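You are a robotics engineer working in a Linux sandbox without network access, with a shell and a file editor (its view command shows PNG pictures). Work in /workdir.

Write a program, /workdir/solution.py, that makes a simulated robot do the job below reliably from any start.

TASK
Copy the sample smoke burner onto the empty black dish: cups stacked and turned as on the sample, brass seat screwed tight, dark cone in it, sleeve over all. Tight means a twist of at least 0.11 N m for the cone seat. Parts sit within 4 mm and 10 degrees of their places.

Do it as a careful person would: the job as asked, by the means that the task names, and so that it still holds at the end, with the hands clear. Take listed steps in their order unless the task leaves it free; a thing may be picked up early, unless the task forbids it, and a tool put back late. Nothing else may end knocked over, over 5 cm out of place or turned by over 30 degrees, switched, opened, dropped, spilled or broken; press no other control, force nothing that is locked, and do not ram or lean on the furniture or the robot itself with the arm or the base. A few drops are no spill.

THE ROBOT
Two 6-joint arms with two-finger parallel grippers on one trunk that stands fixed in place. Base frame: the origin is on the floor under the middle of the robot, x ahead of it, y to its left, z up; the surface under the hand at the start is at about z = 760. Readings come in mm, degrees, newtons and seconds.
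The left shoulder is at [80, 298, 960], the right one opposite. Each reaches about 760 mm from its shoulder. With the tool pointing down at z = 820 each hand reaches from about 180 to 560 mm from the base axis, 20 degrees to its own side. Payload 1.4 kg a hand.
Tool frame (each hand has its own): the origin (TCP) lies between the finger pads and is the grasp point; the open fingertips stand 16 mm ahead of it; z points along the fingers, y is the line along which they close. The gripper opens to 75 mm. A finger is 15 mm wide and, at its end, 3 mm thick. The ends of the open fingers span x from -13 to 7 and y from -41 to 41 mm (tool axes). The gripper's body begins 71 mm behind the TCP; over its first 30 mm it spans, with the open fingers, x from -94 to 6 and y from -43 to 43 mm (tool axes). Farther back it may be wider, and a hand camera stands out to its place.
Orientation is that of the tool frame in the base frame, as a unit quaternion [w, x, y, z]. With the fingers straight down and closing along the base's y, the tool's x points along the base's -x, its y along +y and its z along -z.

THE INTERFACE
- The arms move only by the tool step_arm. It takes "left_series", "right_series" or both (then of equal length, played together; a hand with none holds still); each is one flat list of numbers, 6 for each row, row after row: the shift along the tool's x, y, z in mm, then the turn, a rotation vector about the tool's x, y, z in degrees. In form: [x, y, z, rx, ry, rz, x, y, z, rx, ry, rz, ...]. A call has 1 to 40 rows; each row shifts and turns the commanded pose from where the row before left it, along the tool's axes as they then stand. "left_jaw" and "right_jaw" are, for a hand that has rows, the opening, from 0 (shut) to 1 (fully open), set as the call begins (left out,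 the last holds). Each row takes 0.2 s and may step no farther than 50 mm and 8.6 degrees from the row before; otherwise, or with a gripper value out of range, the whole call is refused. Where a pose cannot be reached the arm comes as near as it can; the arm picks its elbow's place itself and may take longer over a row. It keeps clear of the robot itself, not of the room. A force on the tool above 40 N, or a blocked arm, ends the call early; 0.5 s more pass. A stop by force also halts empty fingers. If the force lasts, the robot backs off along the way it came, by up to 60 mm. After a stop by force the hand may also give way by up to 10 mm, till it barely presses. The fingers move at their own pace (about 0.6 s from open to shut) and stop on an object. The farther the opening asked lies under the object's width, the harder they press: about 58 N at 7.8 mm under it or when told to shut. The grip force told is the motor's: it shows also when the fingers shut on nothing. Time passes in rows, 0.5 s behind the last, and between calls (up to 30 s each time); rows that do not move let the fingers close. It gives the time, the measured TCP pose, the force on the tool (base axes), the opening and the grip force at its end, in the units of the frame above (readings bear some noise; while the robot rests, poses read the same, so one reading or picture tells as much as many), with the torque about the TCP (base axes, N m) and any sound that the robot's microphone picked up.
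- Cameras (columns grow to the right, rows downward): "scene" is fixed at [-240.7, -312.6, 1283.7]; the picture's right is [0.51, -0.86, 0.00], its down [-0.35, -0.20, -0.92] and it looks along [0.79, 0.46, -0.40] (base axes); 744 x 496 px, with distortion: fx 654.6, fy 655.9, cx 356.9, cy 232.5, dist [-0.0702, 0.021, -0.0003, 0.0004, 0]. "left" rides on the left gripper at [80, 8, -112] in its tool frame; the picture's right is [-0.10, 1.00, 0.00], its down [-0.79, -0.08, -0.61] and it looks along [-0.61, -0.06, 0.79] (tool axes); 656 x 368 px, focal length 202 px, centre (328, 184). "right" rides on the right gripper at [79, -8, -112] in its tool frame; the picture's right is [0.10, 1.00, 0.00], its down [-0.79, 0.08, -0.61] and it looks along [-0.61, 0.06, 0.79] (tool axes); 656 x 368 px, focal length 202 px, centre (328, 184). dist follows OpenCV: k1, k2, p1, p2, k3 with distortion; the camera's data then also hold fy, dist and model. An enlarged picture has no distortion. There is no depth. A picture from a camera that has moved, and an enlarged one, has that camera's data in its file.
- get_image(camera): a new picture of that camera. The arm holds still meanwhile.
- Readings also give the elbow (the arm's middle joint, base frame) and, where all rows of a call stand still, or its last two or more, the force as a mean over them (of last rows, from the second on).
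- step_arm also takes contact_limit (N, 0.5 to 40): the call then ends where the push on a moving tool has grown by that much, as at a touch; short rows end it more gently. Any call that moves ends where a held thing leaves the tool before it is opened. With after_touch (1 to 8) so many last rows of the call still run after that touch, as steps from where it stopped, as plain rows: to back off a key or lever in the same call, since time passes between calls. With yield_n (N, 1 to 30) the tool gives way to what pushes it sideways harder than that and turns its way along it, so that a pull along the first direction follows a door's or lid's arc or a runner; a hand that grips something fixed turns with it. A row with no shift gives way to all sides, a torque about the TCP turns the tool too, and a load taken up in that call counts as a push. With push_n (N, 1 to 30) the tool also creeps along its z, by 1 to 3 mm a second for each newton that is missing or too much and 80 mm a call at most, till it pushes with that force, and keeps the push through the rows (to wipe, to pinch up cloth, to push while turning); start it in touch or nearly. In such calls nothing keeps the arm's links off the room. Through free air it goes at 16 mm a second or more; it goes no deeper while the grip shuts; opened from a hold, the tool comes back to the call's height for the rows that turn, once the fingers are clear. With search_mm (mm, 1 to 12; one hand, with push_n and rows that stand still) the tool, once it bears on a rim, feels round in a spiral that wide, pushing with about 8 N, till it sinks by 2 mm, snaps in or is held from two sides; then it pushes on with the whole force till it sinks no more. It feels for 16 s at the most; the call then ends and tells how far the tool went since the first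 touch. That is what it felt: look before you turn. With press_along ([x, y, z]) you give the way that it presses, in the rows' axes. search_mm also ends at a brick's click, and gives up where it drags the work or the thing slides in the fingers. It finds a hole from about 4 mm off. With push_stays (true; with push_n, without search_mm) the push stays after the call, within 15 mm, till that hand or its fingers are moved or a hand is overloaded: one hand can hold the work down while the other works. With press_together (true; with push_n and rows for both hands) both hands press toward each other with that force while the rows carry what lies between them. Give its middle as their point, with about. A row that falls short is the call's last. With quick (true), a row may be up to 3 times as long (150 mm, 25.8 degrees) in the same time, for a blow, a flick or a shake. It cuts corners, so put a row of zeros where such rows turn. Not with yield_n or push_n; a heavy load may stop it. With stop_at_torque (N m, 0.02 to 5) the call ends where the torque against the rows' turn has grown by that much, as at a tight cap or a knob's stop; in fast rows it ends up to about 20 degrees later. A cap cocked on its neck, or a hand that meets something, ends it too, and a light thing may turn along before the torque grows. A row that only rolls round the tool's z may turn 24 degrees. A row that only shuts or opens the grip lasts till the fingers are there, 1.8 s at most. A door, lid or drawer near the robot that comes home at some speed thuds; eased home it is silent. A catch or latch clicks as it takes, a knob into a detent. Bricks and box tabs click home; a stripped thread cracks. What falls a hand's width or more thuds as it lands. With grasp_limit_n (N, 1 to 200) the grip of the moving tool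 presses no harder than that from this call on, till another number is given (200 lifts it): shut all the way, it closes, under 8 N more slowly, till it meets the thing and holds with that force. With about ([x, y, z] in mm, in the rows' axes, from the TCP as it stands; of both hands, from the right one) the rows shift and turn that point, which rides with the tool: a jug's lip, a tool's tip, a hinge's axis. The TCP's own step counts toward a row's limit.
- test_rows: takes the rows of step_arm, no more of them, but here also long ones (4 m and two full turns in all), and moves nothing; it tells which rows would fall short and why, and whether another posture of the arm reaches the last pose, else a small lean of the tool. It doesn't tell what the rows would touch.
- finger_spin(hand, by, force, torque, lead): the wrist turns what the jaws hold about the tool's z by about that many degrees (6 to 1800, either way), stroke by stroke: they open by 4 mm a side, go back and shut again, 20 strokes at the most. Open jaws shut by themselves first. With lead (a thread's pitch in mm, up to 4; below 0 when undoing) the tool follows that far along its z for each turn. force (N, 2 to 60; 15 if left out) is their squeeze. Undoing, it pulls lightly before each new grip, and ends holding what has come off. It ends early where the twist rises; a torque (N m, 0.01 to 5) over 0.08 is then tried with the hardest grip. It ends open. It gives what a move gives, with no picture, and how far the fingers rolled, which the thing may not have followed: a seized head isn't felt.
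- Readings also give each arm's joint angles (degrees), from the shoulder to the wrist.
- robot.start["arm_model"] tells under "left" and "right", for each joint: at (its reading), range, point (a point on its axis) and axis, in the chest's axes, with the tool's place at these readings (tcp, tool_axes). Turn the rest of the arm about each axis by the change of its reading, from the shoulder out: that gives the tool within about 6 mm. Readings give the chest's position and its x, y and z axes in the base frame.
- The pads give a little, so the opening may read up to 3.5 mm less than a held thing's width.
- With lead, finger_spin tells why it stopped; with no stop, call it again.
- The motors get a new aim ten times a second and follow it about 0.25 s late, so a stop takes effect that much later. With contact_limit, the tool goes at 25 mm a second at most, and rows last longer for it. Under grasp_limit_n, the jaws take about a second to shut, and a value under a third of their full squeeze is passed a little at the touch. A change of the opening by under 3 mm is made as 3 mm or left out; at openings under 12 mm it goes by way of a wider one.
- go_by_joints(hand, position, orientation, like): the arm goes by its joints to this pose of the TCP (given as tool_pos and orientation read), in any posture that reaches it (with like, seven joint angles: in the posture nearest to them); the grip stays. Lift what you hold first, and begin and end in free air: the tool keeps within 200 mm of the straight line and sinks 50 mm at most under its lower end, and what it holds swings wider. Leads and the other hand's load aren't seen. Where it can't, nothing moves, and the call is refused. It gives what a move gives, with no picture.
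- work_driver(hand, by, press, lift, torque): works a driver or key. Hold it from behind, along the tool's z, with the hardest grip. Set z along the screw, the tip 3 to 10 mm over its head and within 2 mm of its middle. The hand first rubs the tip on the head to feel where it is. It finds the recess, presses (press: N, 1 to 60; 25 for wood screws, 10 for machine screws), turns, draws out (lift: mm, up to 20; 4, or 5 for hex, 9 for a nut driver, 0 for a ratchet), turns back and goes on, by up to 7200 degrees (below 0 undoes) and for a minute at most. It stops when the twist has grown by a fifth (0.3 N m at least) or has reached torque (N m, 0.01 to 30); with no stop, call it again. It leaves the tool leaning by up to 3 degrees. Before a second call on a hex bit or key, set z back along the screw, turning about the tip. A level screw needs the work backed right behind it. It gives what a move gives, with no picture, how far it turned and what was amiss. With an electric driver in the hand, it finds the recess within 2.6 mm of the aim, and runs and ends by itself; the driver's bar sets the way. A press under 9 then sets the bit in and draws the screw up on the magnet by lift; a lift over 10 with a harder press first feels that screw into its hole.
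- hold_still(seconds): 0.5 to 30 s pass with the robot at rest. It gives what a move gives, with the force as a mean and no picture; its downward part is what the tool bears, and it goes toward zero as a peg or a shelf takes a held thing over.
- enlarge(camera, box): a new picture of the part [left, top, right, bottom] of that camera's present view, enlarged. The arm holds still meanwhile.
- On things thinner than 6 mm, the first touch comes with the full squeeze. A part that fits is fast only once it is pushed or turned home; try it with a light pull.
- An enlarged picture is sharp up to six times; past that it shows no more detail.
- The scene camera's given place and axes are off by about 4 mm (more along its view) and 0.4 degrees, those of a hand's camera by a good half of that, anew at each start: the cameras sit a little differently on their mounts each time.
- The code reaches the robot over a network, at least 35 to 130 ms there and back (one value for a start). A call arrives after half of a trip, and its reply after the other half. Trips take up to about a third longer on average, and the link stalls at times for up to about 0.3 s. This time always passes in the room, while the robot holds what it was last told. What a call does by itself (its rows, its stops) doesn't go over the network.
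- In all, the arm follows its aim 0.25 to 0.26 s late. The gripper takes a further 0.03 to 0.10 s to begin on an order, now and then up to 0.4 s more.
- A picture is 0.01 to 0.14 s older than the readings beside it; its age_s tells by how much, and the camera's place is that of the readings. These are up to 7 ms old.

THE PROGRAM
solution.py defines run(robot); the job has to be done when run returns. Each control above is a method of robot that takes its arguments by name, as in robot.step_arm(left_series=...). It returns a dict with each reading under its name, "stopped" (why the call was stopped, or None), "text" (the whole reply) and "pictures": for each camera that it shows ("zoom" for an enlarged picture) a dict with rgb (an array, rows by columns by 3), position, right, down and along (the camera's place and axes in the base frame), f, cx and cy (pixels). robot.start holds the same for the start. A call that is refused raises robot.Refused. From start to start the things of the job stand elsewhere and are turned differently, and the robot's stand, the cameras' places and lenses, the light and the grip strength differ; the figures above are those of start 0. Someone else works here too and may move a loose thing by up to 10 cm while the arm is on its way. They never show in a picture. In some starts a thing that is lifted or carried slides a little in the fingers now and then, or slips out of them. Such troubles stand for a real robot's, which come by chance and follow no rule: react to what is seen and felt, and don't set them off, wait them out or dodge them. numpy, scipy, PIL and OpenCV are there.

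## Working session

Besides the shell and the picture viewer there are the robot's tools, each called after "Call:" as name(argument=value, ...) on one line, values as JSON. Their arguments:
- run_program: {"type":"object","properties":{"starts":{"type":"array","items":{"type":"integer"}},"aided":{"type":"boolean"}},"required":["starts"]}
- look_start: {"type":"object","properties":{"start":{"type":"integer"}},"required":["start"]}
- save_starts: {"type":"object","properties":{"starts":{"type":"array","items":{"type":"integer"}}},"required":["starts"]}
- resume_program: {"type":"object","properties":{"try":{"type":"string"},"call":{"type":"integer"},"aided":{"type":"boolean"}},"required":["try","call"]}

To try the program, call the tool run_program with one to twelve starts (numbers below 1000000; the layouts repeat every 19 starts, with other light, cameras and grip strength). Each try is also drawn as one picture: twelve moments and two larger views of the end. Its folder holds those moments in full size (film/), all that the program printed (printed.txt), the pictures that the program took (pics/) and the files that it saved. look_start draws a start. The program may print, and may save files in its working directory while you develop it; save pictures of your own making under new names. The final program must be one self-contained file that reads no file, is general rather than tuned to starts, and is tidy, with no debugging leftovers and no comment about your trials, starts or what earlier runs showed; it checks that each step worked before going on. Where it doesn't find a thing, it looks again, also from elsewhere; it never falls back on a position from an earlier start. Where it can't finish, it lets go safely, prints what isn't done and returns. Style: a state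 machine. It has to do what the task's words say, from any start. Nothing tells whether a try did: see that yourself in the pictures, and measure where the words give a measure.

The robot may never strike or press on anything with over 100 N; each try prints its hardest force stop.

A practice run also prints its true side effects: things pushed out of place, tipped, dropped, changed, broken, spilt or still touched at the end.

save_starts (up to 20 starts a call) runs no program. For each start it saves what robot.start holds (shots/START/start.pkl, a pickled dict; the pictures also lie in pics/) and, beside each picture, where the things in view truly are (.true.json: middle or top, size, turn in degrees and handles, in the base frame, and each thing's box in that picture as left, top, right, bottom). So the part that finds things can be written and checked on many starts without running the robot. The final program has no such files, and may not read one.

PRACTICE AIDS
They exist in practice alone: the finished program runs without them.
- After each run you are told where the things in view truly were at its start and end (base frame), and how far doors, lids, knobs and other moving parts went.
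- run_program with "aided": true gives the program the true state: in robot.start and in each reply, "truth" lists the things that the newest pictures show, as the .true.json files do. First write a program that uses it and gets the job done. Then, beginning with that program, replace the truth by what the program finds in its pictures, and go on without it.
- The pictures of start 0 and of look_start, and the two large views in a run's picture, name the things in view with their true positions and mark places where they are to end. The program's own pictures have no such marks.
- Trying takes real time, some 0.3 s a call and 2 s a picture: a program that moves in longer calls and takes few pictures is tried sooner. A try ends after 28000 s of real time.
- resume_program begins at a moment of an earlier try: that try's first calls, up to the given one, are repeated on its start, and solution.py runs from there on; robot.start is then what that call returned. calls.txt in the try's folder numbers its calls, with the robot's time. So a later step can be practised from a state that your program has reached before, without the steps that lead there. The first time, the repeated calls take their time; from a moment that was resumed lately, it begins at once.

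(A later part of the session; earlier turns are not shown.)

```bash
cd /workdir && cat p1_geom.py p2_vision.py
```

```text
"""Builds a copy of the sample smoke burner on the empty dish.

Lengths are in mm and angles in degrees; poses are 4 x 4 matrices. A thing's frame stands at the middle
of its foot with z up; for a cup that is the foot of its hub, and x points to its leaf.
"""
import itertools
from dataclasses import dataclass, field

import cv2
import numpy as np
from scipy.optimize import least_squares
from scipy.spatial.transform import Rotation

# ---------------------------------------------------------------------------------------------------
# The things
# ---------------------------------------------------------------------------------------------------

TABLE = 760.0
DISH_RADIUS, DISH_INNER, DISH_HEIGHT, DISH_FLOOR = 67.0, 63.0, 17.0, 5.0
BOSS_RADIUS, BOSS_TOP = 12.0, 15.0
POST_HALF, POST_SHOULDER, STUD_RADIUS, POST_TOP = 4.0, 83.0, 3.0, 99.0
HUB_RADIUS, HUB_HEIGHT, HOLE_HALF, LEAF_HEIGHT = 11.0, 24.0, 4.3, 12.0
LEAVES = {"green cup": (29.5, 21.0), "teal cup": (26.5, 18.0), "pink cup": (23.5, 15.0)}  # offset, radius
SEAT_RADIUS, SEAT_INNER, SEAT_HEIGHT, SEAT_NECK, SEAT_FLOOR = 14.5, 11.1, 19.0, 7.0, 13.0
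CONE_RADIUS, CONE_HEIGHT = 8.5, 31.5
SLEEVE_RADIUS, SLEEVE_WALL, SLEEVE_HEIGHT, SLEEVE_BAND = 58.2, 3.0, 140.0, 5.0
PLINTH_HEIGHT, PLINTH_RADIUS = 26.0, 96.0
STACK_TOP = BOSS_TOP + len(LEAVES) * HUB_HEIGHT


# ---------------------------------------------------------------------------------------------------
# Poses and kinematics (all of it works on stacks of poses, too)
# ---------------------------------------------------------------------------------------------------

X, Y, Z = range(3)
inv = np.linalg.inv
norm = np.linalg.norm


def shift(x=0.0, y=0.0, z=0.0):
    step = np.stack(np.broadcast_arrays(x, y, z), -1)
    pose = np.tile(np.eye(4), step.shape[:-1] + (1, 1))
    pose[..., :3, 3] = step
    return pose


def spin(axis, degrees):
    angle = np.radians(np.asarray(degrees, float))
    pose = np.tile(np.eye(4), angle.shape + (1, 1))
    i, j = (axis + 1) % 3, (axis + 2) % 3
    pose[..., i, i] = pose[..., j, j] = np.cos(angle)
    pose[..., j, i], pose[..., i, j] = np.sin(angle), -np.sin(angle)
    return pose


def from_step(step):
    """The pose of a step: a shift followed by a rotation vector."""
    pose = shift(*step[:3])
    pose[:3, :3] = Rotation.from_rotvec(step[3:], degrees=True).as_matrix()
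    return pose


def to_step(pose):
    return np.concatenate([pose[..., :3, 3], Rotation.from_matrix(pose[..., :3, :3]).as_rotvec(degrees=True)], -1)


def carry(pose, points):
    return np.asarray(points) @ np.swapaxes(pose[..., :3, :3], -1, -2) + pose[..., None, :3, 3]


def wrap(angle, period=360.0):
    return (angle + period / 2) % period - period / 2


def bearing(vector):
    return np.degrees(np.arctan2(vector[..., 1], vector[..., 0]))


def heading(pose):
    return bearing(pose[..., :3, 0])


def lean(pose):
    return np.degrees(np.arccos(np.clip(pose[..., 2, 2], -1, 1)))


def upright(pose):
    return shift(*pose[:3, 3]) @ spin(Z, heading(pose))


def between(a, b, shares):
    """Poses along the straight way from a to b."""
    turn = to_step(inv(a) @ b)[3:]
    return np.array([shift(*(s * (b - a)[:3, 3])) @ a @ from_step(np.r_[0, 0, 0, s * turn]) for s in shares])


FINGERS_DOWN = spin(Y, 180)
JOINT_RANGE = np.array([[-148, 148], [-88, 118], [2, 175], [-88, 88], [-88, 88], [-118, 118]])
SHOULDER_OUT, UPPER_ARM, FOREARM, WRIST_LINK, CRANK, HAND = 20.0, 264.0, (245.0, 60.0), 74.0, 44.0, 166.3


def tool_pose(point, yaw, tilt):
    """Fingers down with the camera behind them, seen along yaw; tilt leans the fingertips forward."""
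    return shift(*np.moveaxis(np.asarray(point, float), -1, 0)) @ spin(Z, yaw) @ spin(Y, -tilt) @ FINGERS_DOWN


def forward(base, joints):
    """The poses of the wrist and of the tool."""
    q = np.moveaxis(np.asarray(joints, float), -1, 0)
    elbow = shift(*base) @ spin(Z, q[0]) @ shift(SHOULDER_OUT) @ spin(Y, q[1]) @ shift(z=UPPER_ARM)
    wrist = elbow @ spin(Y, q[2] - 90) @ shift(FOREARM[0], 0, FOREARM[1]) @ spin(Y, q[3] - 90)
    hand = wrist @ shift(z=-WRIST_LINK) @ spin(X, q[4]) @ spin(Z, q[5])
    return wrist, hand @ shift(-CRANK, 0, -HAND) @ FINGERS_DOWN


def inverse(base, tool):
    """The joint angles of a tool pose; out of reach, the elbow comes out beyond its range."""
    hand = tool @ FINGERS_DOWN @ shift(CRANK, 0, HAND)
    arm = hand[..., :3, 3] - base
    swing = bearing(arm)
    m = spin(Z, -swing) @ hand
    pitch = np.arctan2(m[..., 0, 2], m[..., 2, 2])
    out = norm(arm[..., :2], axis=-1) - SHOULDER_OUT + WRIST_LINK * np.sin(pitch)
    up = arm[..., 2] + WRIST_LINK * np.cos(pitch)
    fore = np.hypot(*FOREARM)
    bend = np.arccos(np.clip((out ** 2 + up ** 2 - UPPER_ARM ** 2 - fore ** 2) / (2 * UPPER_ARM * fore), -1, 1))
    shoulder = np.arctan2(out, up) - np.arctan2(fore * np.sin(bend), UPPER_ARM + fore * np.cos(bend))
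    elbow = np.where(bend > 0.3, bend + np.arctan2(FOREARM[1], FOREARM[0]), -1.0)
    rest = [shoulder, elbow, pitch + np.pi - shoulder - elbow, -np.arcsin(np.clip(m[..., 1, 2], -1, 1)),
            np.arctan2(m[..., 1, 0], m[..., 1, 1])]
    return np.stack([swing, *np.degrees(rest)], -1)


def joint_margin(joints):
    return np.minimum(joints - JOINT_RANGE[:, 0], JOINT_RANGE[:, 1] - joints).min(-1)


# ---------------------------------------------------------------------------------------------------
# Outlines: short pieces of a thing's edges (pairs of points), as seen from an eye in the thing's frame
# ---------------------------------------------------------------------------------------------------

CORNERS = np.array([[1, 1], [-1, 1], [-1, -1], [1, -1]])


def ring(radius, z, count, x=0.0):
    angle = np.linspace(0, 2 * np.pi, count, endpoint=False)[:, None] + [0, 0.01]
    return np.stack([x + radius * np.cos(angle), radius * np.sin(angle), z + 0 * angle], -1)


def line(a, b, count):
    share = ((np.arange(count) + 0.5) / count)[:, None] + [0, 0.01]
    return np.asarray(a, float) + share[..., None] * np.subtract(b, a)


def facing(pieces, eye, least=0.15):
    """The pieces of a ring on the side towards the eye, or with least below 0 on the other side."""
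    out, view = pieces[:, 0, :2], eye[:2] - pieces[:, 0, :2]
    share = (out * view).sum(1) / (norm(out, axis=1) * norm(view, axis=1))
    return pieces[share > least] if least > 0 else pieces[share < least]


def flanks(eye, r0, z0, r1, z1, count):
    """The two sides of a round body."""
    half = np.arccos(np.clip((r0 + (r1 - r0) * (eye[2] - z0) / (z1 - z0)) / norm(eye[:2]), -1, 1))
    angles = np.arctan2(eye[1], eye[0]) + np.array([-half, half])
    return np.concatenate([line([r0 * np.cos(a), r0 * np.sin(a), z0], [r1 * np.cos(a), r1 * np.sin(a), z1], count)
                           for a in angles])


def square_sides(half, z, count):
    return [line([*half * (0.9 * a + 0.1 * b), z], [*half * (0.1 * a + 0.9 * b), z], count)
            for a, b in zip(CORNERS, np.roll(CORNERS, -1, 0))]


def hidden_by(points, eye, radius, z0, z1):
    """Which points a cylinder around the z axis hides from the eye."""
    view = eye - points
    a, b = (view[:, :2] ** 2).sum(1) + 1e-9, (points[:, :2] * view[:, :2]).sum(1)
    root = np.sqrt(np.maximum(b * b - a * ((points[:, :2] ** 2).sum(1) - radius ** 2), 0))
    enter, leave = np.maximum((-b - root) / a, 1e-3), np.minimum((-b + root) / a, 1)
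    heights = points[:, 2] + np.stack([enter, leave]) * view[:, 2]
    return (leave > enter) & (heights.max(0) > z0) & (heights.min(0) < z1)


def unless_behind(pieces, eye, radius, z0, z1):
    return pieces[~hidden_by(pieces[:, 0], eye, radius, z0, z1)]


def dish_outline(eye):
    rings = [ring(DISH_RADIUS, DISH_HEIGHT, 60), ring(DISH_INNER, DISH_HEIGHT, 60), ring(BOSS_RADIUS, BOSS_TOP, 16)]
    parts = [unless_behind(np.concatenate(rings), eye, 6.5, 0, POST_TOP)]
    parts += [line([*POST_HALF * c, BOSS_TOP + 5], [*POST_HALF * c, POST_SHOULDER - 1], 20)
              for c in CORNERS if (c * eye[:2]).max() > POST_HALF]
    for side in square_sides(POST_HALF, POST_SHOULDER, 5):
        if side[2, 0, :2] @ eye[:2] > 0.3 * POST_HALF * norm(eye[:2]):
            parts.append(side)
    parts += [flanks(eye, STUD_RADIUS, 89, STUD_RADIUS, 97, 6), facing(ring(1.9, POST_TOP, 12), eye, -0.5)]
    return np.concatenate(parts)


def cup_outline(eye):
    return np.concatenate([ring(HUB_RADIUS, HUB_HEIGHT, 44), *square_sides(HOLE_HALF, HUB_HEIGHT, 7),
                           flanks(eye, HUB_RADIUS + 0.5, 14, HUB_RADIUS + 0.05, 23, 5)])


def seat_outline(eye):
    neck = unless_behind(facing(ring(9, 0, 24), eye), eye, SEAT_RADIUS + 0.5, SEAT_NECK, SEAT_HEIGHT)
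    return np.concatenate([ring(SEAT_RADIUS, SEAT_HEIGHT, 53), ring(SEAT_INNER, SEAT_HEIGHT, 41), neck,
                           facing(ring(SEAT_RADIUS, SEAT_NECK, 37), eye),
                           flanks(eye, SEAT_RADIUS + 0.2, SEAT_NECK, SEAT_RADIUS + 0.2, SEAT_HEIGHT - 1, 5)])


def cone_outline(eye):
    return np.concatenate([flanks(eye, 8.2, 4, 4.0, 27, 12), facing(ring(8.0, 1.0, 24), eye),
                           facing(ring(2.6, 30.6, 12), eye, -0.3)])


def sleeve_outline(eye):
    return np.concatenate([ring(SLEEVE_RADIUS, z, 60) for z in (SLEEVE_HEIGHT, SLEEVE_HEIGHT - SLEEVE_BAND)] +
                          [facing(ring(SLEEVE_RADIUS, z, 60), eye) for z in (0, SLEEVE_BAND)])


def finger_outline(gap):
    one = np.concatenate([line([5.8, 2.45, 14], [5.7, 5.75, -4], 10), line([5.85, 7.55, -14], [5.75, 18.6, -40], 10),
                          line([-5.5, -0.7, 12], [-45.65, 1.9, -30], 16), line([5.4, 0.3, 14], [5.4, 2.2, 14], 3)])
    one = one + [0, gap / 2, 0]
    return np.concatenate([one, one * [1, -1, 1]])


def gripper_hulls(gap):
    """Convex bodies, in the tool's frame, that cover what the hand's own camera sees of the gripper."""
    finger = np.array([[7, -1, 15], [7, 3.5, 15], [-6, -1.5, 15], [-75, 1, -60], [7, 1, -60], [7, 28, -55]])
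    finger = finger + [0, gap / 2, 0]
    wide = max(46, gap / 2 + 34)
    return [finger, finger * [1, -1, 1], np.array(list(itertools.product((-94, 7), (-wide, wide), (-140, -56))))]


def solids(name):
    """Cylinders (x, radius, bottom, top) that cover a thing."""
    if name in LEAVES:
        offset, radius = LEAVES[name]
        return [(0, HUB_RADIUS + 0.5, 0, HUB_HEIGHT), (offset, radius + 1.5, 0, LEAF_HEIGHT)]
    return {"seat": [(0, SEAT_RADIUS + 0.5, 0, SEAT_HEIGHT)],
            "cone": [(0, CONE_RADIUS, 0, 15), (0, 6.5, 15, CONE_HEIGHT)],
            "sleeve": [(0, SLEEVE_RADIUS, 0, SLEEVE_HEIGHT)],
            "dish": [(0, DISH_RADIUS, 0, DISH_HEIGHT), (0, 6, 0, POST_TOP)],
            "sample": [(0, PLINTH_RADIUS, -PLINTH_HEIGHT, DISH_HEIGHT),
                       (0, SLEEVE_RADIUS, 0, DISH_FLOOR + SLEEVE_HEIGHT)]}[name]


OUTLINES = {"dish": dish_outline, "seat": seat_outline, "cone": cone_outline, "sleeve": sleeve_outline,
            "sample": lambda eye: sleeve_outline(eye - [0, 0, DISH_FLOOR])[:120] + [0, 0, DISH_FLOOR],
            **{name: cup_outline for name in LEAVES}}


# ---------------------------------------------------------------------------------------------------
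# Pictures, and fitting outlines to them
# ---------------------------------------------------------------------------------------------------

def camera_pose(shot):
    pose = shift(*shot["position"])
    pose[:3, :3] = Rotation.from_matrix(np.stack([shot["right"], shot["down"], shot["along"]], 1)).as_matrix()
    return pose


class Picture:
    """A picture without distortion. The points that its methods take are in the camera's frame."""

    def __init__(self, rgb, focal, centre, covered=None):
        self.rgb, self.focal, self.centre = rgb, float(focal), np.asarray(centre, float)
        self.covered = np.zeros(rgb.shape[:2], np.uint8) if covered is None else covered
        self.tensor = None

    @classmethod
    def of(cls, shot):
        rgb, focal, centre = np.ascontiguousarray(shot["rgb"]), shot["f"], (shot["cx"] - 0.5, shot["cy"] - 0.5)
        if "dist" in shot:
            given, even = (np.array([[focal, 0, centre[0]], [0, fy, centre[1]], [0, 0, 1]])
                           for fy in (shot.get("fy", focal), focal))
            rgb = cv2.undistort(rgb, given, np.asarray(shot["dist"], float), None, even)
        return cls(rgb, focal, centre)

    def shrunk(self, factor):
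        if factor > 0.8:
            return self
        rgb, covered = (cv2.resize(image, None, fx=factor, fy=factor, interpolation=cv2.INTER_AREA)
                        for image in (self.rgb, self.covered))
        return Picture(rgb, self.focal * factor, (self.centre + 0.5) * factor - 0.5, covered)

    def project(self, points):
        return self.centre + self.focal * points[..., :2] / np.maximum(points[..., 2:], 1.0)

    def ray(self, pixel):
        return np.r_[(pixel - self.centre) / self.focal, 1.0]

    def cover(self, corners):
        cv2.fillConvexPoly(self.covered, cv2.convexHull(self.project(corners).round().astype(np.int32)), 255)

    @staticmethod
    def sample(image, pixels, outside=0):
        flat = pixels.reshape(-1, 2).astype(np.float32)
        rows = np.resize(flat, (len(flat) // 1000 + 1, 1000, 2))
        values = cv2.remap(image, rows, None, cv2.INTER_LINEAR, borderValue=outside)
        return values.reshape(-1, *image.shape[2:])[:len(flat)].reshape(pixels.shape[:-1] + image.shape[2:])

    def shows(self, pixels):
        return self.sample(self.covered, pixels, 255) < 64

    def contrast(self, pixels, normals):
        """How steeply the colour changes along the normals, and not across them."""
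        if self.tensor is None:
            image = cv2.GaussianBlur(16 * np.sqrt(self.rgb.astype(np.float32) + 8), (0, 0), 0.9)
            gx, gy = (cv2.Sobel(image, cv2.CV_32F, *order, scale=1 / 8) for order in ((1, 0), (0, 1)))
            self.tensor = np.dstack([(gx * gx - gy * gy).sum(2), 2 * (gx * gy).sum(2)])
            self.tensor[self.covered > 0] = 0
        tensor = self.sample(self.tensor, pixels)
        a, b = normals[:, :1], normals[:, 1:]
        return np.sqrt(np.maximum(tensor[..., 0] * (a * a - b * b) + tensor[..., 1] * 2 * a * b, 0))

    def trace(self, pieces):
        """The pixels and normals of an outline's pieces."""
        ends = self.project(pieces)
        along = ends[:, 1] - ends[:, 0]
        return ends[:, 0], along[:, ::-1] * [-1, 1] / (norm(along, axis=1)[:, None] + 1e-12)

    def edge_offsets(self, pixels, normals, reach):
        """How far along its normal the nearest clear edge lies from each pixel, and how clear it is."""
        steps = np.arange(-reach - 1, reach + 1.01, 0.5)
        strength = self.contrast(pixels[:, None] + steps[:, None] * normals[:, None], normals)
        inner = strength[:, 2:-2]
        peaks = (inner >= strength[:, 1:-3]) & (inner > strength[:, 3:-1]) & (inner > 1.2)
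        merit = peaks * inner / (inner + 6) * np.exp(-(steps[2:-2] / reach) ** 2)
        best, rows = merit.argmax(1) + 2, np.arange(len(pixels))
        before, peak, after = (strength[rows, best + k] for k in (-2, 0, 2))
        fine = np.clip((after - before) / (2 * np.maximum(2 * peak - before - after, 1e-3)), -0.6, 0.6)
        return steps[best] + fine, peaks.any(1) * peak / (peak + 3)


@dataclass
class Fit:
    pose: np.ndarray      # of the thing, in the camera's frame
    support: float        # the share of its visible outline that lies on edges
    count: int            # how many pieces of the outline were visible
    covariance: np.ndarray


def visible_pieces(outline, pose, blockers):
    """The outline in the camera's frame, without what the blockers (pose, radius, bottom, top) hide."""
    pieces = carry(pose, outline(inv(pose)[:3, 3]))
    for place, radius, z0, z1 in blockers:
        back = inv(place)
        pieces = pieces[~hidden_by(carry(back, pieces[:, 0]), back[:3, 3], radius, z0, z1)]
    return pieces


def refine(pictures, outline, pose, prior, spread, blockers, reaches):
    """Pulls the outline onto the edges of pictures from one place; spread is the prior's, per step axis."""
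    stiffness = np.diag(1 / np.square(np.asarray(spread, float)))
    for reach in reaches:
        pieces = visible_pieces(outline, pose, blockers)
        slopes, misses, weights = [], [], []
        for picture in pictures:
            shown = pieces[picture.shows(picture.project(pieces[:, 0]))]
            pixels, normals = picture.trace(shown)
            miss, weight = picture.edge_offsets(pixels, normals, reach)
            points = shown[:, 0]
            pull = np.c_[normals, -(normals * points[:, :2]).sum(1) / points[:, 2]] * picture.focal / points[:, 2:]
            pull, local = pull @ pose[:3, :3], carry(inv(pose), points)
            slopes.append(np.c_[pull, np.radians(np.cross(local, pull))])
            misses.append(miss)
            weights.append(weight)
        slope, miss, weight = (np.concatenate(part) for part in (slopes, misses, weights))
        step = np.zeros(6)
        for _ in range(4):
            trust = weight / (1 + ((miss - slope @ step) / (0.3 * reach)) ** 2) ** 2 / 0.8 ** 2
            normal = slope.T @ (trust[:, None] * slope) + stiffness
            step = np.linalg.solve(normal, slope.T @ (trust * miss) - stiffness @ to_step(inv(prior) @ pose))
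        pose = pose @ from_step(step)
    agrees = (np.abs(miss - slope @ step) < 1.0) * np.minimum(weight / 0.5, 1)
    return Fit(pose, agrees.sum() / max(len(agrees), 20), len(agrees), inv(normal))


def best_shifts(picture, pieces, reach, count):
    """The shifts (pixels) under which the outline best matches the edges, each with its score."""
    pixels, normals = picture.trace(pieces[::max(1, len(pieces) // 90)])
    steps = np.arange(-np.ceil(reach), np.ceil(reach) + 0.5)
    grid = np.stack(np.meshgrid(steps, steps), -1)
    strength = picture.contrast(pixels[:, None] + grid.reshape(-1, 2), normals)
    score = (strength / (strength + 6)).mean(0).reshape(grid.shape[:2]).astype(np.float32)
    peaks = np.argwhere(score >= cv2.dilate(score, np.ones((5, 5))))
    return sorted(((score[i, j], grid[i, j]) for i, j in peaks), key=lambda peak: -peak[0])[:count]


def fit_outline(pictures, outline, guesses, spread, blockers=(), tries=3):
    """Finds the thing near one of the guessed poses. The first picture shows the most of it."""
    first = pictures[0]
    extent = np.ptp(first.project(carry(guesses[0], outline(inv(guesses[0])[:3, 3])[:, 0])), axis=0).max()
    small = first.shrunk((150 if extent * guesses[0][2, 3] / first.focal > 80 else 60) / extent)
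    starts = []
    for guess in guesses:
        pieces = visible_pieces(outline, guess, blockers)
        if len(pieces) < 10:
            continue
        reach = np.clip(2.5 * spread[0] * small.focal / guess[2, 3], 3, 60)
        middle = pieces[:, 0].mean(0)
        for score, moved in best_shifts(small, pieces, reach, tries):
            ray = small.ray(small.project(middle) + moved)
            swing = np.degrees(np.cross(middle / norm(middle), ray / norm(ray)))
            starts.append((score, from_step(np.r_[0, 0, 0, swing]) @ guess, guess))
    fits = [Fit(guesses[0], 0.0, 0, np.eye(6) * 1e4)]
    for _, pose, guess in sorted(starts, key=lambda start: -start[0])[:tries + len(guesses) // 2]:
        pose = refine([small], outline, pose, guess, spread, blockers, (4, 3, 2, 2)).pose
        fits.append(refine(pictures, outline, pose, guess, spread, blockers, (4, 3, 2, 2, 2)))
    return max(fits, key=lambda fit: fit.support)
```

```bash
cd /workdir && cat p3_arm.py devhook.py
```

```text
# ---------------------------------------------------------------------------------------------------
# The arms
# ---------------------------------------------------------------------------------------------------

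HANDS = ("left", "right")
FULL_GAP = 75.0
PICTURE_SIZE = np.array([656, 368])


class Setback(Exception):
    """A step did not work; the job looks at how things stand and goes on from there."""


def joint_errors(joints, model):
    """What the joints' readings miss: six offsets, and the sag of the three joints that bear the weight."""
    q = np.radians(joints)
    fore = np.sin(q[..., 1] + q[..., 2] - np.arctan2(FOREARM[1], FOREARM[0]))
    loads = [0.5 * (np.sin(q[..., 1]) + fore) - 0.7, fore - 0.9, -np.sin(q[..., 1:4].sum(-1)) + 0.3]
    return model[:6] + np.stack([0 * fore, *(k * load for k, load in zip(model[6:], loads)), 0 * fore, 0 * fore], -1)


def body_spheres(gap):
    """Spheres (x, y, z, radius) that cover the gripper and its camera, in the tool's frame."""
    finger = np.array([[3, 2, 12, 4], [-4, 2, 12, 4], [1, 2, 3, 6], [-10, 2, 3, 6], [-1, 4, -12, 8], [-22, 3, -11, 7],
                       [-3, 9, -30, 11], [-22, 9, -30, 11], [-41, 6, -29, 9], [-7, 16, -52, 15], [-33, 16, -52, 15],
                       [-60, 14, -52, 14], [-83, 14, -60, 12]]) + [0, gap / 2, 0, 0]
    body = [[x, y, -84, 21] for x in (-13, -44, -75) for y in (-26, 0, 26)]
    motor = [[-44, 0, -118, 36], [-44, 0, -166, 68], [-80, 0, -110, 20]]
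    camera = [[x, 0, -124, 12] for x in (5, 25, 45, 65)] + [[87, 0, -121, 26]]
    return np.concatenate([finger, finger * [1, -1, 1, 1], body, motor, camera])


def load_spheres(name):
    """Spheres that cover a carried thing, in its own frame."""
    if name == "sleeve":
        return np.array([[*piece[0], 10] for z in (8, 40, 70, 100, 130) for radius, count in ((50, 24), (30, 9), (10, 3))
                         for piece in ring(radius, z, count)])
    spheres = []
    for x, radius, z0, z1 in solids(name):
        small = min(radius, (z1 - z0) / 2)
        spheres += [[*piece[0], small + 1] for piece in ring(radius - small, (z0 + z1) / 2, 8, x)]
    return np.array(spheres)


def eased(count):
    """Shares of a way that starts and ends gently."""
    share = np.arange(1, count + 1) / count
    return share if count < 3 else 0.35 * share + 0.65 * (1 - np.cos(np.pi * share)) / 2


class Arm:
    """One arm and its camera. Poses are true ones unless they are called readings."""

    def __init__(self, robot, hand):
        self.robot, self.hand = robot, hand
        start = robot.start
        x, y, _ = np.add(start["chest position"], start["arm_model"][hand]["point"][0])
        self.base = np.array([x, y, start["chest position"][2] + start["arm_model"][hand]["point"][1][2]])
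        self.side = np.sign(y)
        self.model = np.zeros(9)
        self.load = self.held = None
        self.note(start)
        self.aim, self.opening = self.reading, self.gap
        self.wide = Picture.of(start["pictures"][hand])
        self.told_mount = inv(self.reading) @ camera_pose(start["pictures"][hand])
        self.mount = self.told_mount

    def note(self, reply):
        w, x, y, z = reply[self.hand + "_orientation"]
        self.reading = shift(*reply[self.hand + "_tool_pos"])
        self.reading[:3, :3] = Rotation.from_quat([x, y, z, w]).as_matrix()
        self.gap = reply[self.hand + "_finger_gap"]
        self.force, self.torque = (np.array(reply[self.hand + key]) for key in ("_ft_force", "_torque"))

    def true_pose(self, reading, model=None):
        joints = inverse(self.base, reading)
        return forward(self.base, joints + joint_errors(joints, self.model if model is None else model))[1]

    def joints_for(self, pose):
        joints = inverse(self.base, pose)
        return joints - joint_errors(joints - self.model[:6], self.model)

    @property
    def pose(self):
        return self.true_pose(self.reading)

    @property
    def camera(self):
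        return self.pose @ self.mount

    def azimuth(self, point):
        return bearing(np.asarray(point) - self.base)

    def clearance(self, poses, obstacles, gap=None, load=None, table=True):
        """How far the hand, and a load (name, pose in the tool), stay from cylinders (x, y, radius, top)."""
        spheres = body_spheres(self.opening if gap is None else gap)
        if load is not None:
            carried = load_spheres(load[0])
            spheres = np.concatenate([spheres, np.c_[carry(load[1], carried[:, :3]), carried[:, 3]]])
        wrist = forward(self.base, inverse(self.base, poses))[0][..., None, :3, 3]
        centres = np.concatenate([carry(poses, spheres[:, :3]), wrist], -2).astype(np.float32)
        radii = np.r_[spheres[:, 3], 50].astype(np.float32)
        least = centres[..., 2] - TABLE if table else np.full(centres.shape[:-1], 1e3, np.float32)
        for x, y, radius, top in np.asarray(obstacles, np.float32):
            aside = np.hypot(centres[..., 0] - x, centres[..., 1] - y) - radius
            least = np.minimum(least, np.hypot(np.maximum(aside, 0), np.maximum(centres[..., 2] - top, 0)))
        return (least - radii).min(-1)

    # Moving

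    def play(self, readings, still=0, opening=None, **options):
        """Aims at the given readings row by row. Returns why the arm stopped early, if it did."""
        aims = [self.aim, *readings]
        aims += aims[-1:] * still
        if opening is not None:
            self.opening = opening
            options[self.hand + "_jaw"] = float(np.clip(opening / FULL_GAP, 0, 1))
        for first in range(0, len(aims) - 1, 40):
            part = np.array(aims[first:first + 41])
            rows = to_step(inv(part[:-1]) @ part[1:]).round(4)
            reply = self.robot.step_arm(**{self.hand + "_series": rows.ravel().tolist()}, **options)
            self.note(reply)
            short = any("out of reach" in key for key in reply)
            self.aim = self.reading if reply["stopped"] or short else part[-1]
            if reply["stopped"] or short:
                return reply["stopped"] or "out of reach"
        return None

    def follow(self, poses, **options):
        """Moves through poses that lie a row apart. What the aim is off at the start fades out on the way."""
        readings = forward(self.base, self.joints_for(np.asarray(poses)))[1]
        stop = self.play(readings, **options)
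        if stop:
            raise Setback(f"the {self.hand} arm stopped: {stop}")

    def straight(self, goal, pace=20.0, start=None):
        """Poses on the straight way to the goal, about pace mm apart at the most."""
        start = self.true_pose(self.aim) if start is None else start
        step = to_step(inv(start) @ goal)
        rows = max(norm(step[:3]) / pace, norm(step[3:]) / min(7.0, pace))
        return between(start, goal, eased(int(1.4 * rows) + 1))

    def sweep(self, goal, pace=30.0, start=None):
        """Poses on the way to the goal along which the joints turn evenly."""
        a, b = inverse(self.base, self.true_pose(self.aim) if start is None else start), inverse(self.base, goal)
        way = forward(self.base, np.linspace(a, b, 13))[1]
        steps = to_step(inv(way[:-1]) @ way[1:])
        rows = 12 * max(norm(steps[:, :3], axis=1).max() / pace, norm(steps[:, 3:], axis=1).max() / min(7.5, pace / 3))
        return forward(self.base, a + eased(int(1.4 * rows) + 1)[:, None] * (b - a))[1]

    def nudge(self, goal, gain=1.0, **options):
        """Shifts the aim by what the joints still lack of the goal."""
        lack = self.joints_for(goal) - inverse(self.base, self.reading)
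        aim = forward(self.base, inverse(self.base, self.aim) + gain * lack)[1]
        step = to_step(inv(self.aim) @ aim)
        rows = int(max(norm(step[:3]), norm(step[3:])) / 4) + 1
        stop = self.play(between(self.aim, aim, eased(rows)), **options)
        if stop:
            raise Setback(f"the {self.hand} arm stopped: {stop}")

    def miss(self, goal):
        return to_step(inv(goal) @ self.pose)

    def settle(self, goal, within=1.0, tries=5):
        """Corrects until the soft joints have come to the goal."""
        for _ in range(tries):
            miss = self.miss(goal)
            if norm(miss[:3]) < within and norm(miss[3:]) < 0.6 * within:
                break
            self.nudge(goal, 0.9)

    def open(self, gap):
        self.play([], still=2 + int(abs(gap - self.gap) / 25), opening=gap)

    def shut(self, force):
        self.play([], still=1, opening=0.0, grasp_limit_n=force)
        self.play([], still=2)

    # Looking

    def look(self, points=None, zoom=6.0):
        """A picture enlarged on the given points, or the whole view. It also renews the reading."""
        box = None
        if points is not None:
            pixels = self.wide.project(carry(inv(self.camera), points)).clip(0, PICTURE_SIZE)
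            size = PICTURE_SIZE * max(1 / zoom, (np.ptp(pixels, axis=0) / PICTURE_SIZE).max())
            corner = ((pixels.min(0) + pixels.max(0) - size) / 2).clip(0, PICTURE_SIZE - size)
            box = [int(round(value)) for value in (*corner, *(corner + size))]
        if box is None or box[2] - box[0] > 0.9 * PICTURE_SIZE[0]:
            shot = self.robot.get_image(camera=self.hand)["pictures"][self.hand]
        else:
            shot = self.robot.enlarge(camera=self.hand, box=box)["pictures"]["zoom"]
        self.reading = camera_pose(shot) @ inv(self.told_mount)
        return Picture.of(shot)

    def mask_gripper(self, picture):
        for hull in gripper_hulls(self.gap):
            picture.cover(carry(inv(self.mount), hull))
        return picture

    def find_mount(self):
        """Measures, from the outline of the empty fingers, where the camera sits on the hand."""
        outline = finger_outline(self.gap)
        picture = self.look(carry(self.pose, outline[:, 0]), zoom=3.0)
        fit = fit_outline([picture], lambda eye: outline, [inv(self.told_mount)], [2, 2, 2, 0.15, 0.15, 0.15])
        if fit.support > 0.6:
            self.mount = inv(fit.pose)
        return fit.support > 0.6


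class Calibration:
    """Finds the arms' joint errors from things that were seen standing upright on the table."""

    def __init__(self, arms):
        self.arms, self.sightings = arms, []

    def add(self, arm, fit, landmark, foot):
        """Sightings with the same landmark are of a thing that has not moved in between."""
        spread = np.sqrt(np.diag(fit.covariance))
        self.sightings.append((self.arms.index(arm), arm.reading, fit.pose, landmark, foot,
                               0.7 + 0.7 * norm(spread[:3]), 0.2 + 1.5 * spread[3:5].max()))
        self.solve()

    def solve(self):
        hands, readings, seen, landmarks, feet, places, leans = (np.array(part) for part in zip(*self.sightings))
        same = (landmarks[:, None] == landmarks) / places ** 2
        same /= same.sum(1, keepdims=True)
        typical = [tool_pose([[350, 200 * arm.side, 830], [420, 50 * arm.side, 900]], 0, 0) for arm in self.arms]

        def misfits(models):
            things, priors = np.empty_like(seen), []
            for index, (arm, model) in enumerate(zip(self.arms, models.reshape(-1, 9))):
                mine = hands == index
                things[mine] = arm.true_pose(readings[mine], model) @ arm.mount @ seen[mine]
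                priors += [model / [1.5, 2, 2.5, 3, 2, 3, 0.7, 0.7, 0.7],
                           (arm.true_pose(typical[index], model) - typical[index])[:, :3, 3].ravel() / 9]
            spots = things[:, :2, 3]
            return np.concatenate([(things[:, :2, 2] / np.radians(leans)[:, None]).ravel(),
                                   ((spots - same @ spots) / places[:, None]).ravel(),
                                   (things[:, 2, 3] - feet) / places, *priors])

        models = least_squares(misfits, np.concatenate([arm.model for arm in self.arms]), loss="soft_l1",
                               f_scale=1.5, max_nfev=12).x
        for arm, model in zip(self.arms, models.reshape(-1, 9)):
            arm.model = model


# ---- dev hooks
import pickle, time, os
np.set_printoptions(precision=2, suppress=True, linewidth=170)
class Rec:
    def __init__(s, robot):
        s.r = robot; s.start = robot.start; s.Refused = robot.Refused; s.log = [('start', {}, s.strip(robot.start))]; s.clock = 0
    def strip(s, r):
        d = dict(r); d['pictures'] = {c: {k: v for k, v in p.items() if k != 'rgb'} for c, p in r.get('pictures', {}).items()}
        return d
    def __getattr__(s, n):
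        def f(**k):
            r = getattr(s.r, n)(**k); s.log.append((n, k, s.strip(r))); s.clock = r.get('clock', s.clock)
            if 'truth' in r: s.truth = {t['name']: t for t in r['truth']}
            snd = [l for l in r['text'].split('\n') if 'sound' in l.lower() or 'heard' in l.lower()]
            if snd or r['stopped']: print('   #%d' % (len(s.log) - 1), snd, r['stopped'])
            return r
        return f
    def save(s): pickle.dump(s.log, open('log.pkl', 'wb'))
NAMES = {'dish': 'burner dish', 'green cup': 'large leaf cup', 'teal cup': 'medium leaf cup', 'pink cup': 'small leaf cup', 'seat': 'cone seat', 'cone': 'backflow cone', 'sleeve': 'wind sleeve', 'sample': 'sample burner'}
def truepose(t):
    T = shift(*t['centre'][:2], t['foot_top_z'][0]) @ spin(Z, t['yaw'])
    if 'cup' in t['name']: T = T @ shift(-(t['size'][0] / 2 - 11.4))
    if 'sample' in t['name']: T = T @ shift(z=26)
    return T
_fit_outline = fit_outline
REC = [None]; NFIT = [0]
def fit_outline(pictures, outline, guesses, spread, blockers=(), tries=3):
    fit = _fit_outline(pictures, outline, guesses, spread, blockers, tries)
    if REC[0] is not None:
        p = pictures[-1]; im = p.rgb[:, :, ::-1].copy()
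        for T, c in ((guesses[0], (255, 128, 0)), (fit.pose, (0, 0, 255))):
            U = p.project(visible_pieces(outline, T, blockers)[:, 0]); U = U[p.shows(U)] if len(U) else U
            for u in U[::(4 if c[0] else 1)]: cv2.circle(im, tuple(int(x * 16) for x in u), 14, c, -1, cv2.LINE_AA, 4)
        cv2.putText(im, '%.2f n%d' % (fit.support, fit.count), (5, 360), 0, .6, (0, 255, 255), 2)
        NFIT[0] += 1
        cv2.imwrite('fit_%03d_%d.jpg' % (len(REC[0].log) - 1, NFIT[0] % 10), im, [1, 85])
    return fit
```

```bash
cd /workdir && cat e3.py; cat runs/006_start0/printed.txt | cut -c1-220 | tail -70
```

```text
PAD = 10.0
def grip(height, yaw, tilt): return tool_pose([0, 0, height], yaw, tilt) @ shift(z=-PAD)
def corners(name, pose, margin):
    return carry(pose, np.concatenate([ring(r + margin, z, 12, x)[:, 0] for x, r, z0, z1 in solids(name) for z in (z0, z1 + margin)]))
class Exp:
    def __init__(s, r):
        s.r = r; s.arms = [Arm(r, h) for h in HANDS]; s.cal = Calibration(s.arms)
        T = {t['name']: t for t in r.start['truth']}
        s.true = {n: truepose(T[k]) for n, k in NAMES.items() if k in T}
        s.at = dict(s.true); s.stack = []; s.epoch = 0
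    def n(s): return len(s.r.log) - 1
    def blockers(s, arm, name):
        out = [(inv(arm.camera) @ p @ shift(x), r + .5, z0, z1) for n, p in s.at.items() if n not in (name, 'sleeve', 'sample', 'dish', arm.load) for x, r, z0, z1 in solids(n)]
        if arm.load and arm.load != name and arm.load != 'sleeve': out += [(inv(arm.mount) @ arm.held @ shift(x), r + 1.5, z0, z1) for x, r, z0, z1 in solids(arm.load)]
        return out
    def sight(s, arm, name, sp=3, sl=.7, sy=3, cal=True, close=False):
        G = s.at[name]
        pics = [arm.mask_gripper(arm.look(corners(name, G, 2.5 * sp)))]
        if close: pics.append(arm.mask_gripper(arm.look(carry(G, [[0, 0, 50], [0, 0, 135]]))))
        gs = [inv(arm.camera) @ G]
        if sl > 2: gs = [spin(Z, a) @ gs[0] for a in (0, -4, 4)]
        fit = fit_outline(pics, OUTLINES[name], gs, [sp, sp, sp, sl, sl, sy], s.blockers(arm, name))
        if fit.support > .7 and cal: s.cal.add(arm, fit, name + (str(s.epoch) if name == 'dish' else ''), TABLE)
        P = arm.camera @ fit.pose
        print('#%d' % s.n(), arm.hand[0], name, 'sup %.2f' % fit.support, 'vs guess', to_step(inv(G) @ P), 'z %.1f lean %.2f' % (P[2, 3], lean(P)))
        if fit.support > .6: s.at[name] = upright(P)
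        return P
    def inhand(s, arm, sp=3, sl=4):
        pic = arm.mask_gripper(arm.look(corners(arm.load, arm.pose @ arm.held, 8)))
        fit = fit_outline([pic], OUTLINES[arm.load], [inv(arm.mount) @ arm.held], [sp, sp, sp, sl, sl, sl])
        H = arm.mount @ fit.pose
        print('#%d' % s.n(), 'inhand', arm.load, 'sup %.2f' % fit.support, to_step(inv(arm.held) @ H), 'y %.2f' % H[1, 3], 'lean %.2f' % lean(arm.pose @ H))
        if fit.support > .6: arm.held = H
    def obstacles(s, skip=()):
        return [(*(p @ shift(x))[:2, 3], r, p[2, 3] + z1) for n, p in s.at.items() if n not in skip for x, r, z0, z1 in solids(n)]
    def travel(s, arm, goal):
        start = arm.true_pose(arm.aim); ob = s.obstacles((arm.load,)); load = (arm.load, arm.held) if arm.load else None
        best = None
        for z in (0, 840, 880, 920, 960, 1000):
            a = shift(z=max(0, z - start[2, 3])) @ start; b = shift(z=max(0, z - goal[2, 3])) @ goal
            if min(joint_margin(arm.joints_for(a)), joint_margin(arm.joints_for(b))) < 2: continue
            mid = arm.sweep(b, start=a)
            way = np.concatenate([arm.straight(a, start=start), mid, arm.straight(goal, start=b)])
            c = min(arm.clearance(mid, ob, load=load).min(), 15 + arm.clearance(way, ob, load=load).min())
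            if best is None or c > best[0]: best = (c, way)
            if c > 20: break
        if best[0] < 8: print('tight path', best[0])
        arm.follow(best[1], still=1)
    def choose(s, name, dest, h):
        best = None; src = s.at[name]
        for arm in s.arms:
            for tilt in (12, 20, 28):
                for yaw in range(0, 360, 10):
                    g = grip(h, yaw, tilt); g2 = g
                    if name not in LEAVES: g2 = grip(h, arm.azimuth(dest[:3, 3]) - heading(dest) + (30 if name == 'seat' else 0), tilt)
                    P = np.array([src @ g, shift(z=50) @ src @ g, dest @ g2, shift(0, 0, TABLE + 125 - dest[2, 3]) @ dest @ g2])
                    m = joint_margin(arm.joints_for(P)).min()
                    c = arm.clearance(P, s.obstacles((name, 'dish', *s.stack)), gap=40, table=False).min()
                    c = min(c, arm.clearance(P[:2], s.obstacles((name,)), gap=40, table=False).min())
                    sc = min(m, 15) + min(c, 20) - abs(tilt - 20) * .3 - .03 * np.abs(arm.joints_for(P)[:, 5]).max() - (100 if m < 4 or c < 5 else 0)
                    if best is None or sc > best[0]: best = (sc, arm, g, g2, m, c, tilt, yaw)
        print(name, 'choice', best[0], best[1].hand, best[4:])
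        return best[1:4]
    def park(s, arm): s.travel(arm, tool_pose([260, 380 * arm.side, 1000], 0, 10))
    def pick(s, arm, name, g, gap, force):
        s.park(s.arms[1 - s.arms.index(arm)])
        arm.opening = gap; arm.open(gap + 10)
        s.travel(arm, shift(z=45) @ s.at[name] @ g)
        s.sight(arm, name, 4, 1, 4)
        arm.open(gap)
        G = shift(z=14) @ s.at[name] @ g; arm.follow(arm.straight(G, 12)); arm.settle(G)
        s.sight(arm, name, 2, .7, 2)
        G = s.at[name] @ g; arm.follow(arm.straight(G, 6)); print('miss', arm.miss(G)); arm.settle(G, .8); print('miss', arm.miss(G), arm.force)
        arm.shut(force); print('gap', arm.gap, arm.miss(G), arm.force)
        arm.load, arm.held = name, inv(arm.pose) @ s.at[name]
        s.inhand(arm)
        arm.follow(arm.straight(shift(z=30) @ G, 10)); s.inhand(arm)
    def align(s, arm, rel):
        s.travel(arm, shift(z=15) @ s.at['dish'] @ rel @ inv(arm.held))
        s.inhand(arm); D = s.sight(arm, 'dish', 4, .7, 3, close=True)
        G = s.at['dish'] @ rel @ inv(arm.held); arm.follow(arm.straight(G, 5)); 
        for i in range(3):
            arm.settle(G, .6)
            D = s.sight(arm, 'dish', 2, .5, 2, close=True, cal=i == 0)
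            G = s.at['dish'] @ rel @ inv(arm.held)
            e = to_step(inv(s.at['dish'] @ rel) @ arm.pose @ arm.held); print('   align err', e)
            if norm(e[:2]) < .7: break
        s.inhand(arm)
    def lower(s, arm, rel, z0, z1, step=8):
        z = z0; F0 = arm.force
        while z > z1 + .01:
            dz = min(step, z - z1); z -= dz
            A = arm.true_pose(arm.aim)
            e = to_step(inv(s.at['dish']) @ arm.pose @ arm.held)
            arm.follow(arm.straight(shift(z=-dz) @ A, 3))
            e = to_step(inv(s.at['dish'] @ shift(z=z) @ rel) @ arm.pose @ arm.held)
            print('   #%d z' % s.n(), z, 'err', e, 'F', arm.force, 'gap', arm.gap)
            if e[2] > 5: print('blocked'); return False
        return True
    def release(s, arm, gap, up=40):
        name = arm.load; s.at[name] = upright(arm.pose @ arm.held); arm.open(gap); arm.load = None
        arm.follow(arm.straight(shift(z=up) @ arm.pose, 8)); s.epoch += 1
    def survey(s):
        for arm in s.arms:
            arm.follow(arm.straight(tool_pose([min(arm.pose[0, 3], 300), arm.pose[1, 3], 1000], 0, 10)))
            s.park(arm)
        d = s.at['dish'][:3, 3]
        for arm in s.arms:
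            for k, (dx, dy, yaw, tilt) in enumerate(((-150, 90, -10, 12), (-110, 0, 25, 22), (-170, -10, -50, 15))):
                G = tool_pose([d[0] + dx, d[1] + arm.side * dy, 985], arm.side * yaw, tilt)
                if joint_margin(arm.joints_for(G)) < 3: print('skip'); continue
                s.travel(arm, G)
                if k < 2: print('mount', arm.find_mount(), to_step(inv(arm.told_mount) @ arm.mount))
                s.sight(arm, 'dish', *((14, 3, 5) if k == 0 else (6, 1.5, 4)))
                for n in ('green cup', 'teal cup', 'pink cup', 'sleeve'): s.sight(arm, n, 6, 1.5, 5)
            print(arm.hand, arm.model)
            s.park(arm)
    def cups(s):
        for k, (name, turn) in enumerate((('green cup', 0), ('teal cup', -90), ('pink cup', 180))):
            rel = spin(Z, turn); dest = s.at['dish'] @ shift(z=BOSS_TOP + 24 * k) @ rel
            arm, g, _ = s.choose(name, dest, 24 - 3)
            s.pick(arm, name, g, 34, 20)
            s.align(arm, shift(z=POST_TOP + 6) @ rel)
            ok = s.lower(arm, rel, POST_TOP + 6, BOSS_TOP + 24 * k + 1)
            s.inhand(arm)
            s.release(arm, 30, up=120 - 24 * k - 30); s.stack.append(name)
            s.sight(arm, 'dish', cal=False); P = s.sight(arm, name, 4, cal=False); print('placed', to_step(inv(s.at['dish']) @ P))
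    def seat(s):
        dest = s.at['dish'] @ shift(z=95)
        arm, g, g2 = s.choose('seat', dest, 14)
        s.pick(arm, 'seat', g, 42, 30)
        rel = g2 @ inv(g); rel = spin(Z, heading(rel))
        s.align(arm, shift(z=POST_TOP + 5) @ rel)
        s.lower(arm, rel, POST_TOP + 5, 88, 3)
        s.inhand(arm)
        pickle.dump((s.at, s.stack, [(a.model, a.mount, a.told_mount, a.aim, a.load, a.held, a.opening) for a in s.arms], s.n()), open('state.pkl', 'wb'))
def run(robot):
    r = REC[0] = Rec(robot); s = Exp(r)
    try: s.survey(); s.cups(); s.seat()
    finally: r.save(); pickle.dump(s.cal.sightings, open('sightings.pkl', 'wb'))
placed [ 0.2  -0.23 15.45  0.16  0.54 -0.37]
teal cup choice 27.053108887379604 left (np.float64(37.29031161178155), np.float32(15.811022), 28, 200)
#96 l teal cup sup 0.98 vs guess [-0.69  0.4   1.81 -0.33  0.41 -0.19] z 760.2 lean 0.53
#100 l teal cup sup 0.98 vs guess [-0.36 -0.54  0.04 -0.15  0.21  0.06] z 760.2 lean 0.26
miss [-0.72 -1.38 -0.48  0.27 -0.06 -0.1 ]
miss [ 0.35 -0.51  0.16  0.01  0.12 -0.03] [-1.7  0.   0.6]
gap 21.3 [ 0.33 -0.04  0.49 -0.   -0.13  0.2 ] [-0.3 -0.1  1.2]
#105 inhand teal cup sup 1.00 [-0.66 -0.01 -0.16 -0.29  0.82  0.12] y -0.21 lean 0.90
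#107 inhand teal cup sup 1.00 [ 0.27 -0.03  0.16 -0.2  -0.04 -0.08] y -0.09 lean 0.74
#109 inhand teal cup sup 1.00 [-0.25  0.02 -0.24  0.32 -0.16 -0.08] y -0.19 lean 0.58
#111 l dish sup 0.98 vs guess [ 0.57 -0.17 -0.41 -0.15  0.1  -0.51] z 760.6 lean 0.18
#119 l dish sup 0.96 vs guess [-0.82  0.45  0.09 -0.13  0.09  0.07] z 760.7 lean 0.16
   align err [ 0.03  0.38 -1.29 -0.13  0.13 -0.05]
#120 inhand teal cup sup 1.00 [ 0.06  0.01  0.05 -0.01  0.03 -0.02] y -0.19 lean 0.22
   #121 z 97.0 err [ 0.07  0.87  1.18 -0.07  0.31 -0.17] F [ 0.4 -0.9 -1.2] gap 21.3
   #122 z 89.0 err [-1.29  1.4   2.4   0.11  0.57 -0.23] F [ 0.6 -0.3 -0.1] gap 21.3
   #123 z 81.0 err [-0.61  2.41  3.75  0.2   0.7  -0.26] F [1.6 0.3 2.5] gap 21.3
   #124 z 73.0 err [-0.57  0.49  1.91 -0.11  0.54 -0.18] F [-0.7 -0.5  1.7] gap 21.3
   #125 z 65.0 err [-0.9   0.83  2.44 -0.1   0.54 -0.18] F [ 5.1 -3.6  0.3] gap 21.3
   #126 z 57.0 err [ 0.24  1.05  2.01 -0.19  0.42 -0.15] F [-6.5  4.8 -0.1] gap 21.3
   #127 z 49.0 err [-0.49  0.45  3.02 -0.3   0.25 -0.25] F [-0.1  0.3  1.1] gap 21.3
   #128 z 41.0 err [-0.12  0.61  1.99 -0.3   0.26 -0.25] F [-0.5 -1.1 -0.5] gap 21.3
   #129 z 40.0 err [-0.22  0.8   2.29 -0.3   0.26 -0.25] F [0.4 0.  1. ] gap 21.3
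#130 inhand teal cup sup 0.68 [ 0.59  0.27  0.42  0.01  0.1  -0.04] y -0.24 lean 0.46
#133 l dish sup 0.95 vs guess [ 0.41 -0.3  -0.22 -0.09  0.08 -0.35] z 760.5 lean 0.12
#134 l teal cup sup 0.70 vs guess [ 1.74 -0.07 -1.53 -0.01  0.26 -2.17] z 801.9 lean 0.26
placed [  0.68  -1.83  41.4    0.19   0.21 -91.96]
pink cup choice 32.63128764758007 left (np.float64(33.41670746129295), np.float32(24.357672), 20, 220)
#138 l pink cup sup 0.96 vs guess [-0.4   0.47 -0.73 -0.22 -0.14 -0.36] z 759.2 lean 0.25
#144 l pink cup sup 0.99 vs guess [-0.1   0.36  0.54 -0.17 -0.17 -0.23] z 759.7 lean 0.24
miss [-0.25 -3.04 -1.24  0.11  0.14 -0.14]
miss [ 0.36  0.2  -0.17  0.08 -0.    0.02] [ 0.7 -0.2 -0.8]
gap 21.4 [-0.76 -0.24 -0.81  0.39 -0.14  0.03] [-0.9  0.3 -0.2]
#153 inhand pink cup sup 0.96 [-0.96 -0.32  0.16 -0.13 -0.14  0.12] y 0.07 lean 0.23
#155 inhand pink cup sup 0.98 [-0.02 -0.04  0.02 -0.12  0.09  0.12] y 0.09 lean 1.30
#157 inhand pink cup sup 0.98 [ 0.03  0.02 -0.02  0.04 -0.1   0.04] y 0.10 lean 0.30
#159 l dish sup 0.93 vs guess [ 0.14  0.74 -0.75 -0.13 -0.19  0.32] z 759.7 lean 0.23
#167 l dish sup 0.92 vs guess [ 0.15 -0.03  0.71 -0.06 -0.21 -0.28] z 760.5 lean 0.22
   align err [ 0.23 -0.24 -2.69 -0.02 -0.02  0.38]
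#168 inhand pink cup sup 0.98 [-0.13 -0.16 -0.11 -0.15  0.03  0.2 ] y 0.14 lean 0.16
   #169 z 97.0 err [-0.   -0.22 -0.99 -0.17  0.02  0.47] F [ 1.7 -1.6 -0.9] gap 21.4
   #170 z 89.0 err [-0.09  0.12 -0.25 -0.27  0.06  0.48] F [-0.2  0.1  0.1] gap 21.4
   #171 z 81.0 err [-0.63 -0.5   1.88 -0.6   0.22  0.46] F [-0.3  0.3  0.8] gap 21.4
   #172 z 73.0 err [-0.48  0.23  2.72 -0.51  0.17  0.45] F [0.  1.2 1.7] gap 21.4
   #173 z 65.0 err [-1.3   0.45  2.06 -0.42  0.11  0.34] F [-3.1  2.4  0.2] gap 21.4
   #174 z 64.0 err [-0.21  0.3   2.66 -0.39  0.12  0.49] F [-0.5  0.5  0.1] gap 21.4
#175 inhand pink cup sup 0.84 [-0.07 -0.02 -0.05  0.05  0.05 -0.32] y 0.10 lean 0.56
#178 l dish sup 0.85 vs guess [ 0.68 -0.43 -0.16 -0.11 -0.22  0.01] z 760.3 lean 0.24
#179 l pink cup sup 0.94 vs guess [ 0.28  0.91 -2.24 -0.05  1.24 -0.89] z 825.0 lean 1.24
placed [ -1.09  -0.39  64.73  -1.94  -0.08 179.36]
seat choice 33.88611599267019 left (np.float64(33.69917249275), np.float32(24.71516), 20, 320)
#183 l seat sup 0.64 vs guess [-2.94 -3.48 -0.85 -0.47 -0.5   0.1 ] z 759.2 lean 0.69
#191 l seat sup 0.57 vs guess [-0.    1.52  1.22 -0.48 -0.32  0.04] z 760.4 lean 0.58
miss [-2.64  0.52  2.12 -0.09 -0.12  0.23]
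miss [ 0.59 -0.4  -0.1  -0.07 -0.04 -0.1 ] [-0.3  0.7 -0.1]
gap 28.2 [ 0.03 -0.52 -1.05 -0.03  0.05 -0.27] [ 2.  -1.8  0.4]
#200 inhand seat sup 0.69 [-1.29  0.33  0.66 -0.3  -0.46  0.04] y -0.05 lean 0.64
#202 inhand seat sup 0.66 [ 0.21 -0.16 -0.17 -0.06 -0.04  0.01] y -0.04 lean 0.31
#204 inhand seat sup 0.59 [-0.15  0.12 -2.48  0.37  0.46 -0.02] y -0.04 lean 0.81
#206 l dish sup 0.95 vs guess [-2.26  0.72 -0.06 -0.17  0.15  0.  ] z 760.2 lean 0.23
#214 l dish sup 0.98 vs guess [ 0.14  0.07  0.32 -0.13  0.13  0.01] z 760.6 lean 0.18
   align err [ 0.33 -0.36  0.6  -0.25 -0.15  0.18]
#215 inhand seat sup 0.67 [-0.17 -0.   -2.42  0.05  0.62 -0.03] y -0.14 lean 0.51
   #216 z 101.0 err [ 1.14 -0.79 -0.25 -0.35  0.54  0.09] F [ 1.7 -0.1 -0.1] gap 27.8
   #217 z 98.0 err [ 0.36 -0.85  0.76 -0.35  0.54  0.09] F [ 1.4 -1.   0.6] gap 27.8
   #218 z 95.0 err [ 0.39  0.18  1.09 -0.19  0.55  0.11] F [-1.6  0.1 -1.1] gap 27.8
   #219 z 92.0 err [ 1.04 -1.41  3.87 -0.62  0.45  0.18] F [-0.3  0.1  0.9] gap 27.8
   #220 z 89.0 err [ 0.69 -1.48  6.57 -0.6   0.43  0.07] F [ 2.1 -1.2  2.4] gap 27.8
blocked
#221 inhand seat sup 0.65 [ 0.09 -0.04 -0.06  0.01 -0.18  0.  ] y -0.11 lean 0.62
```

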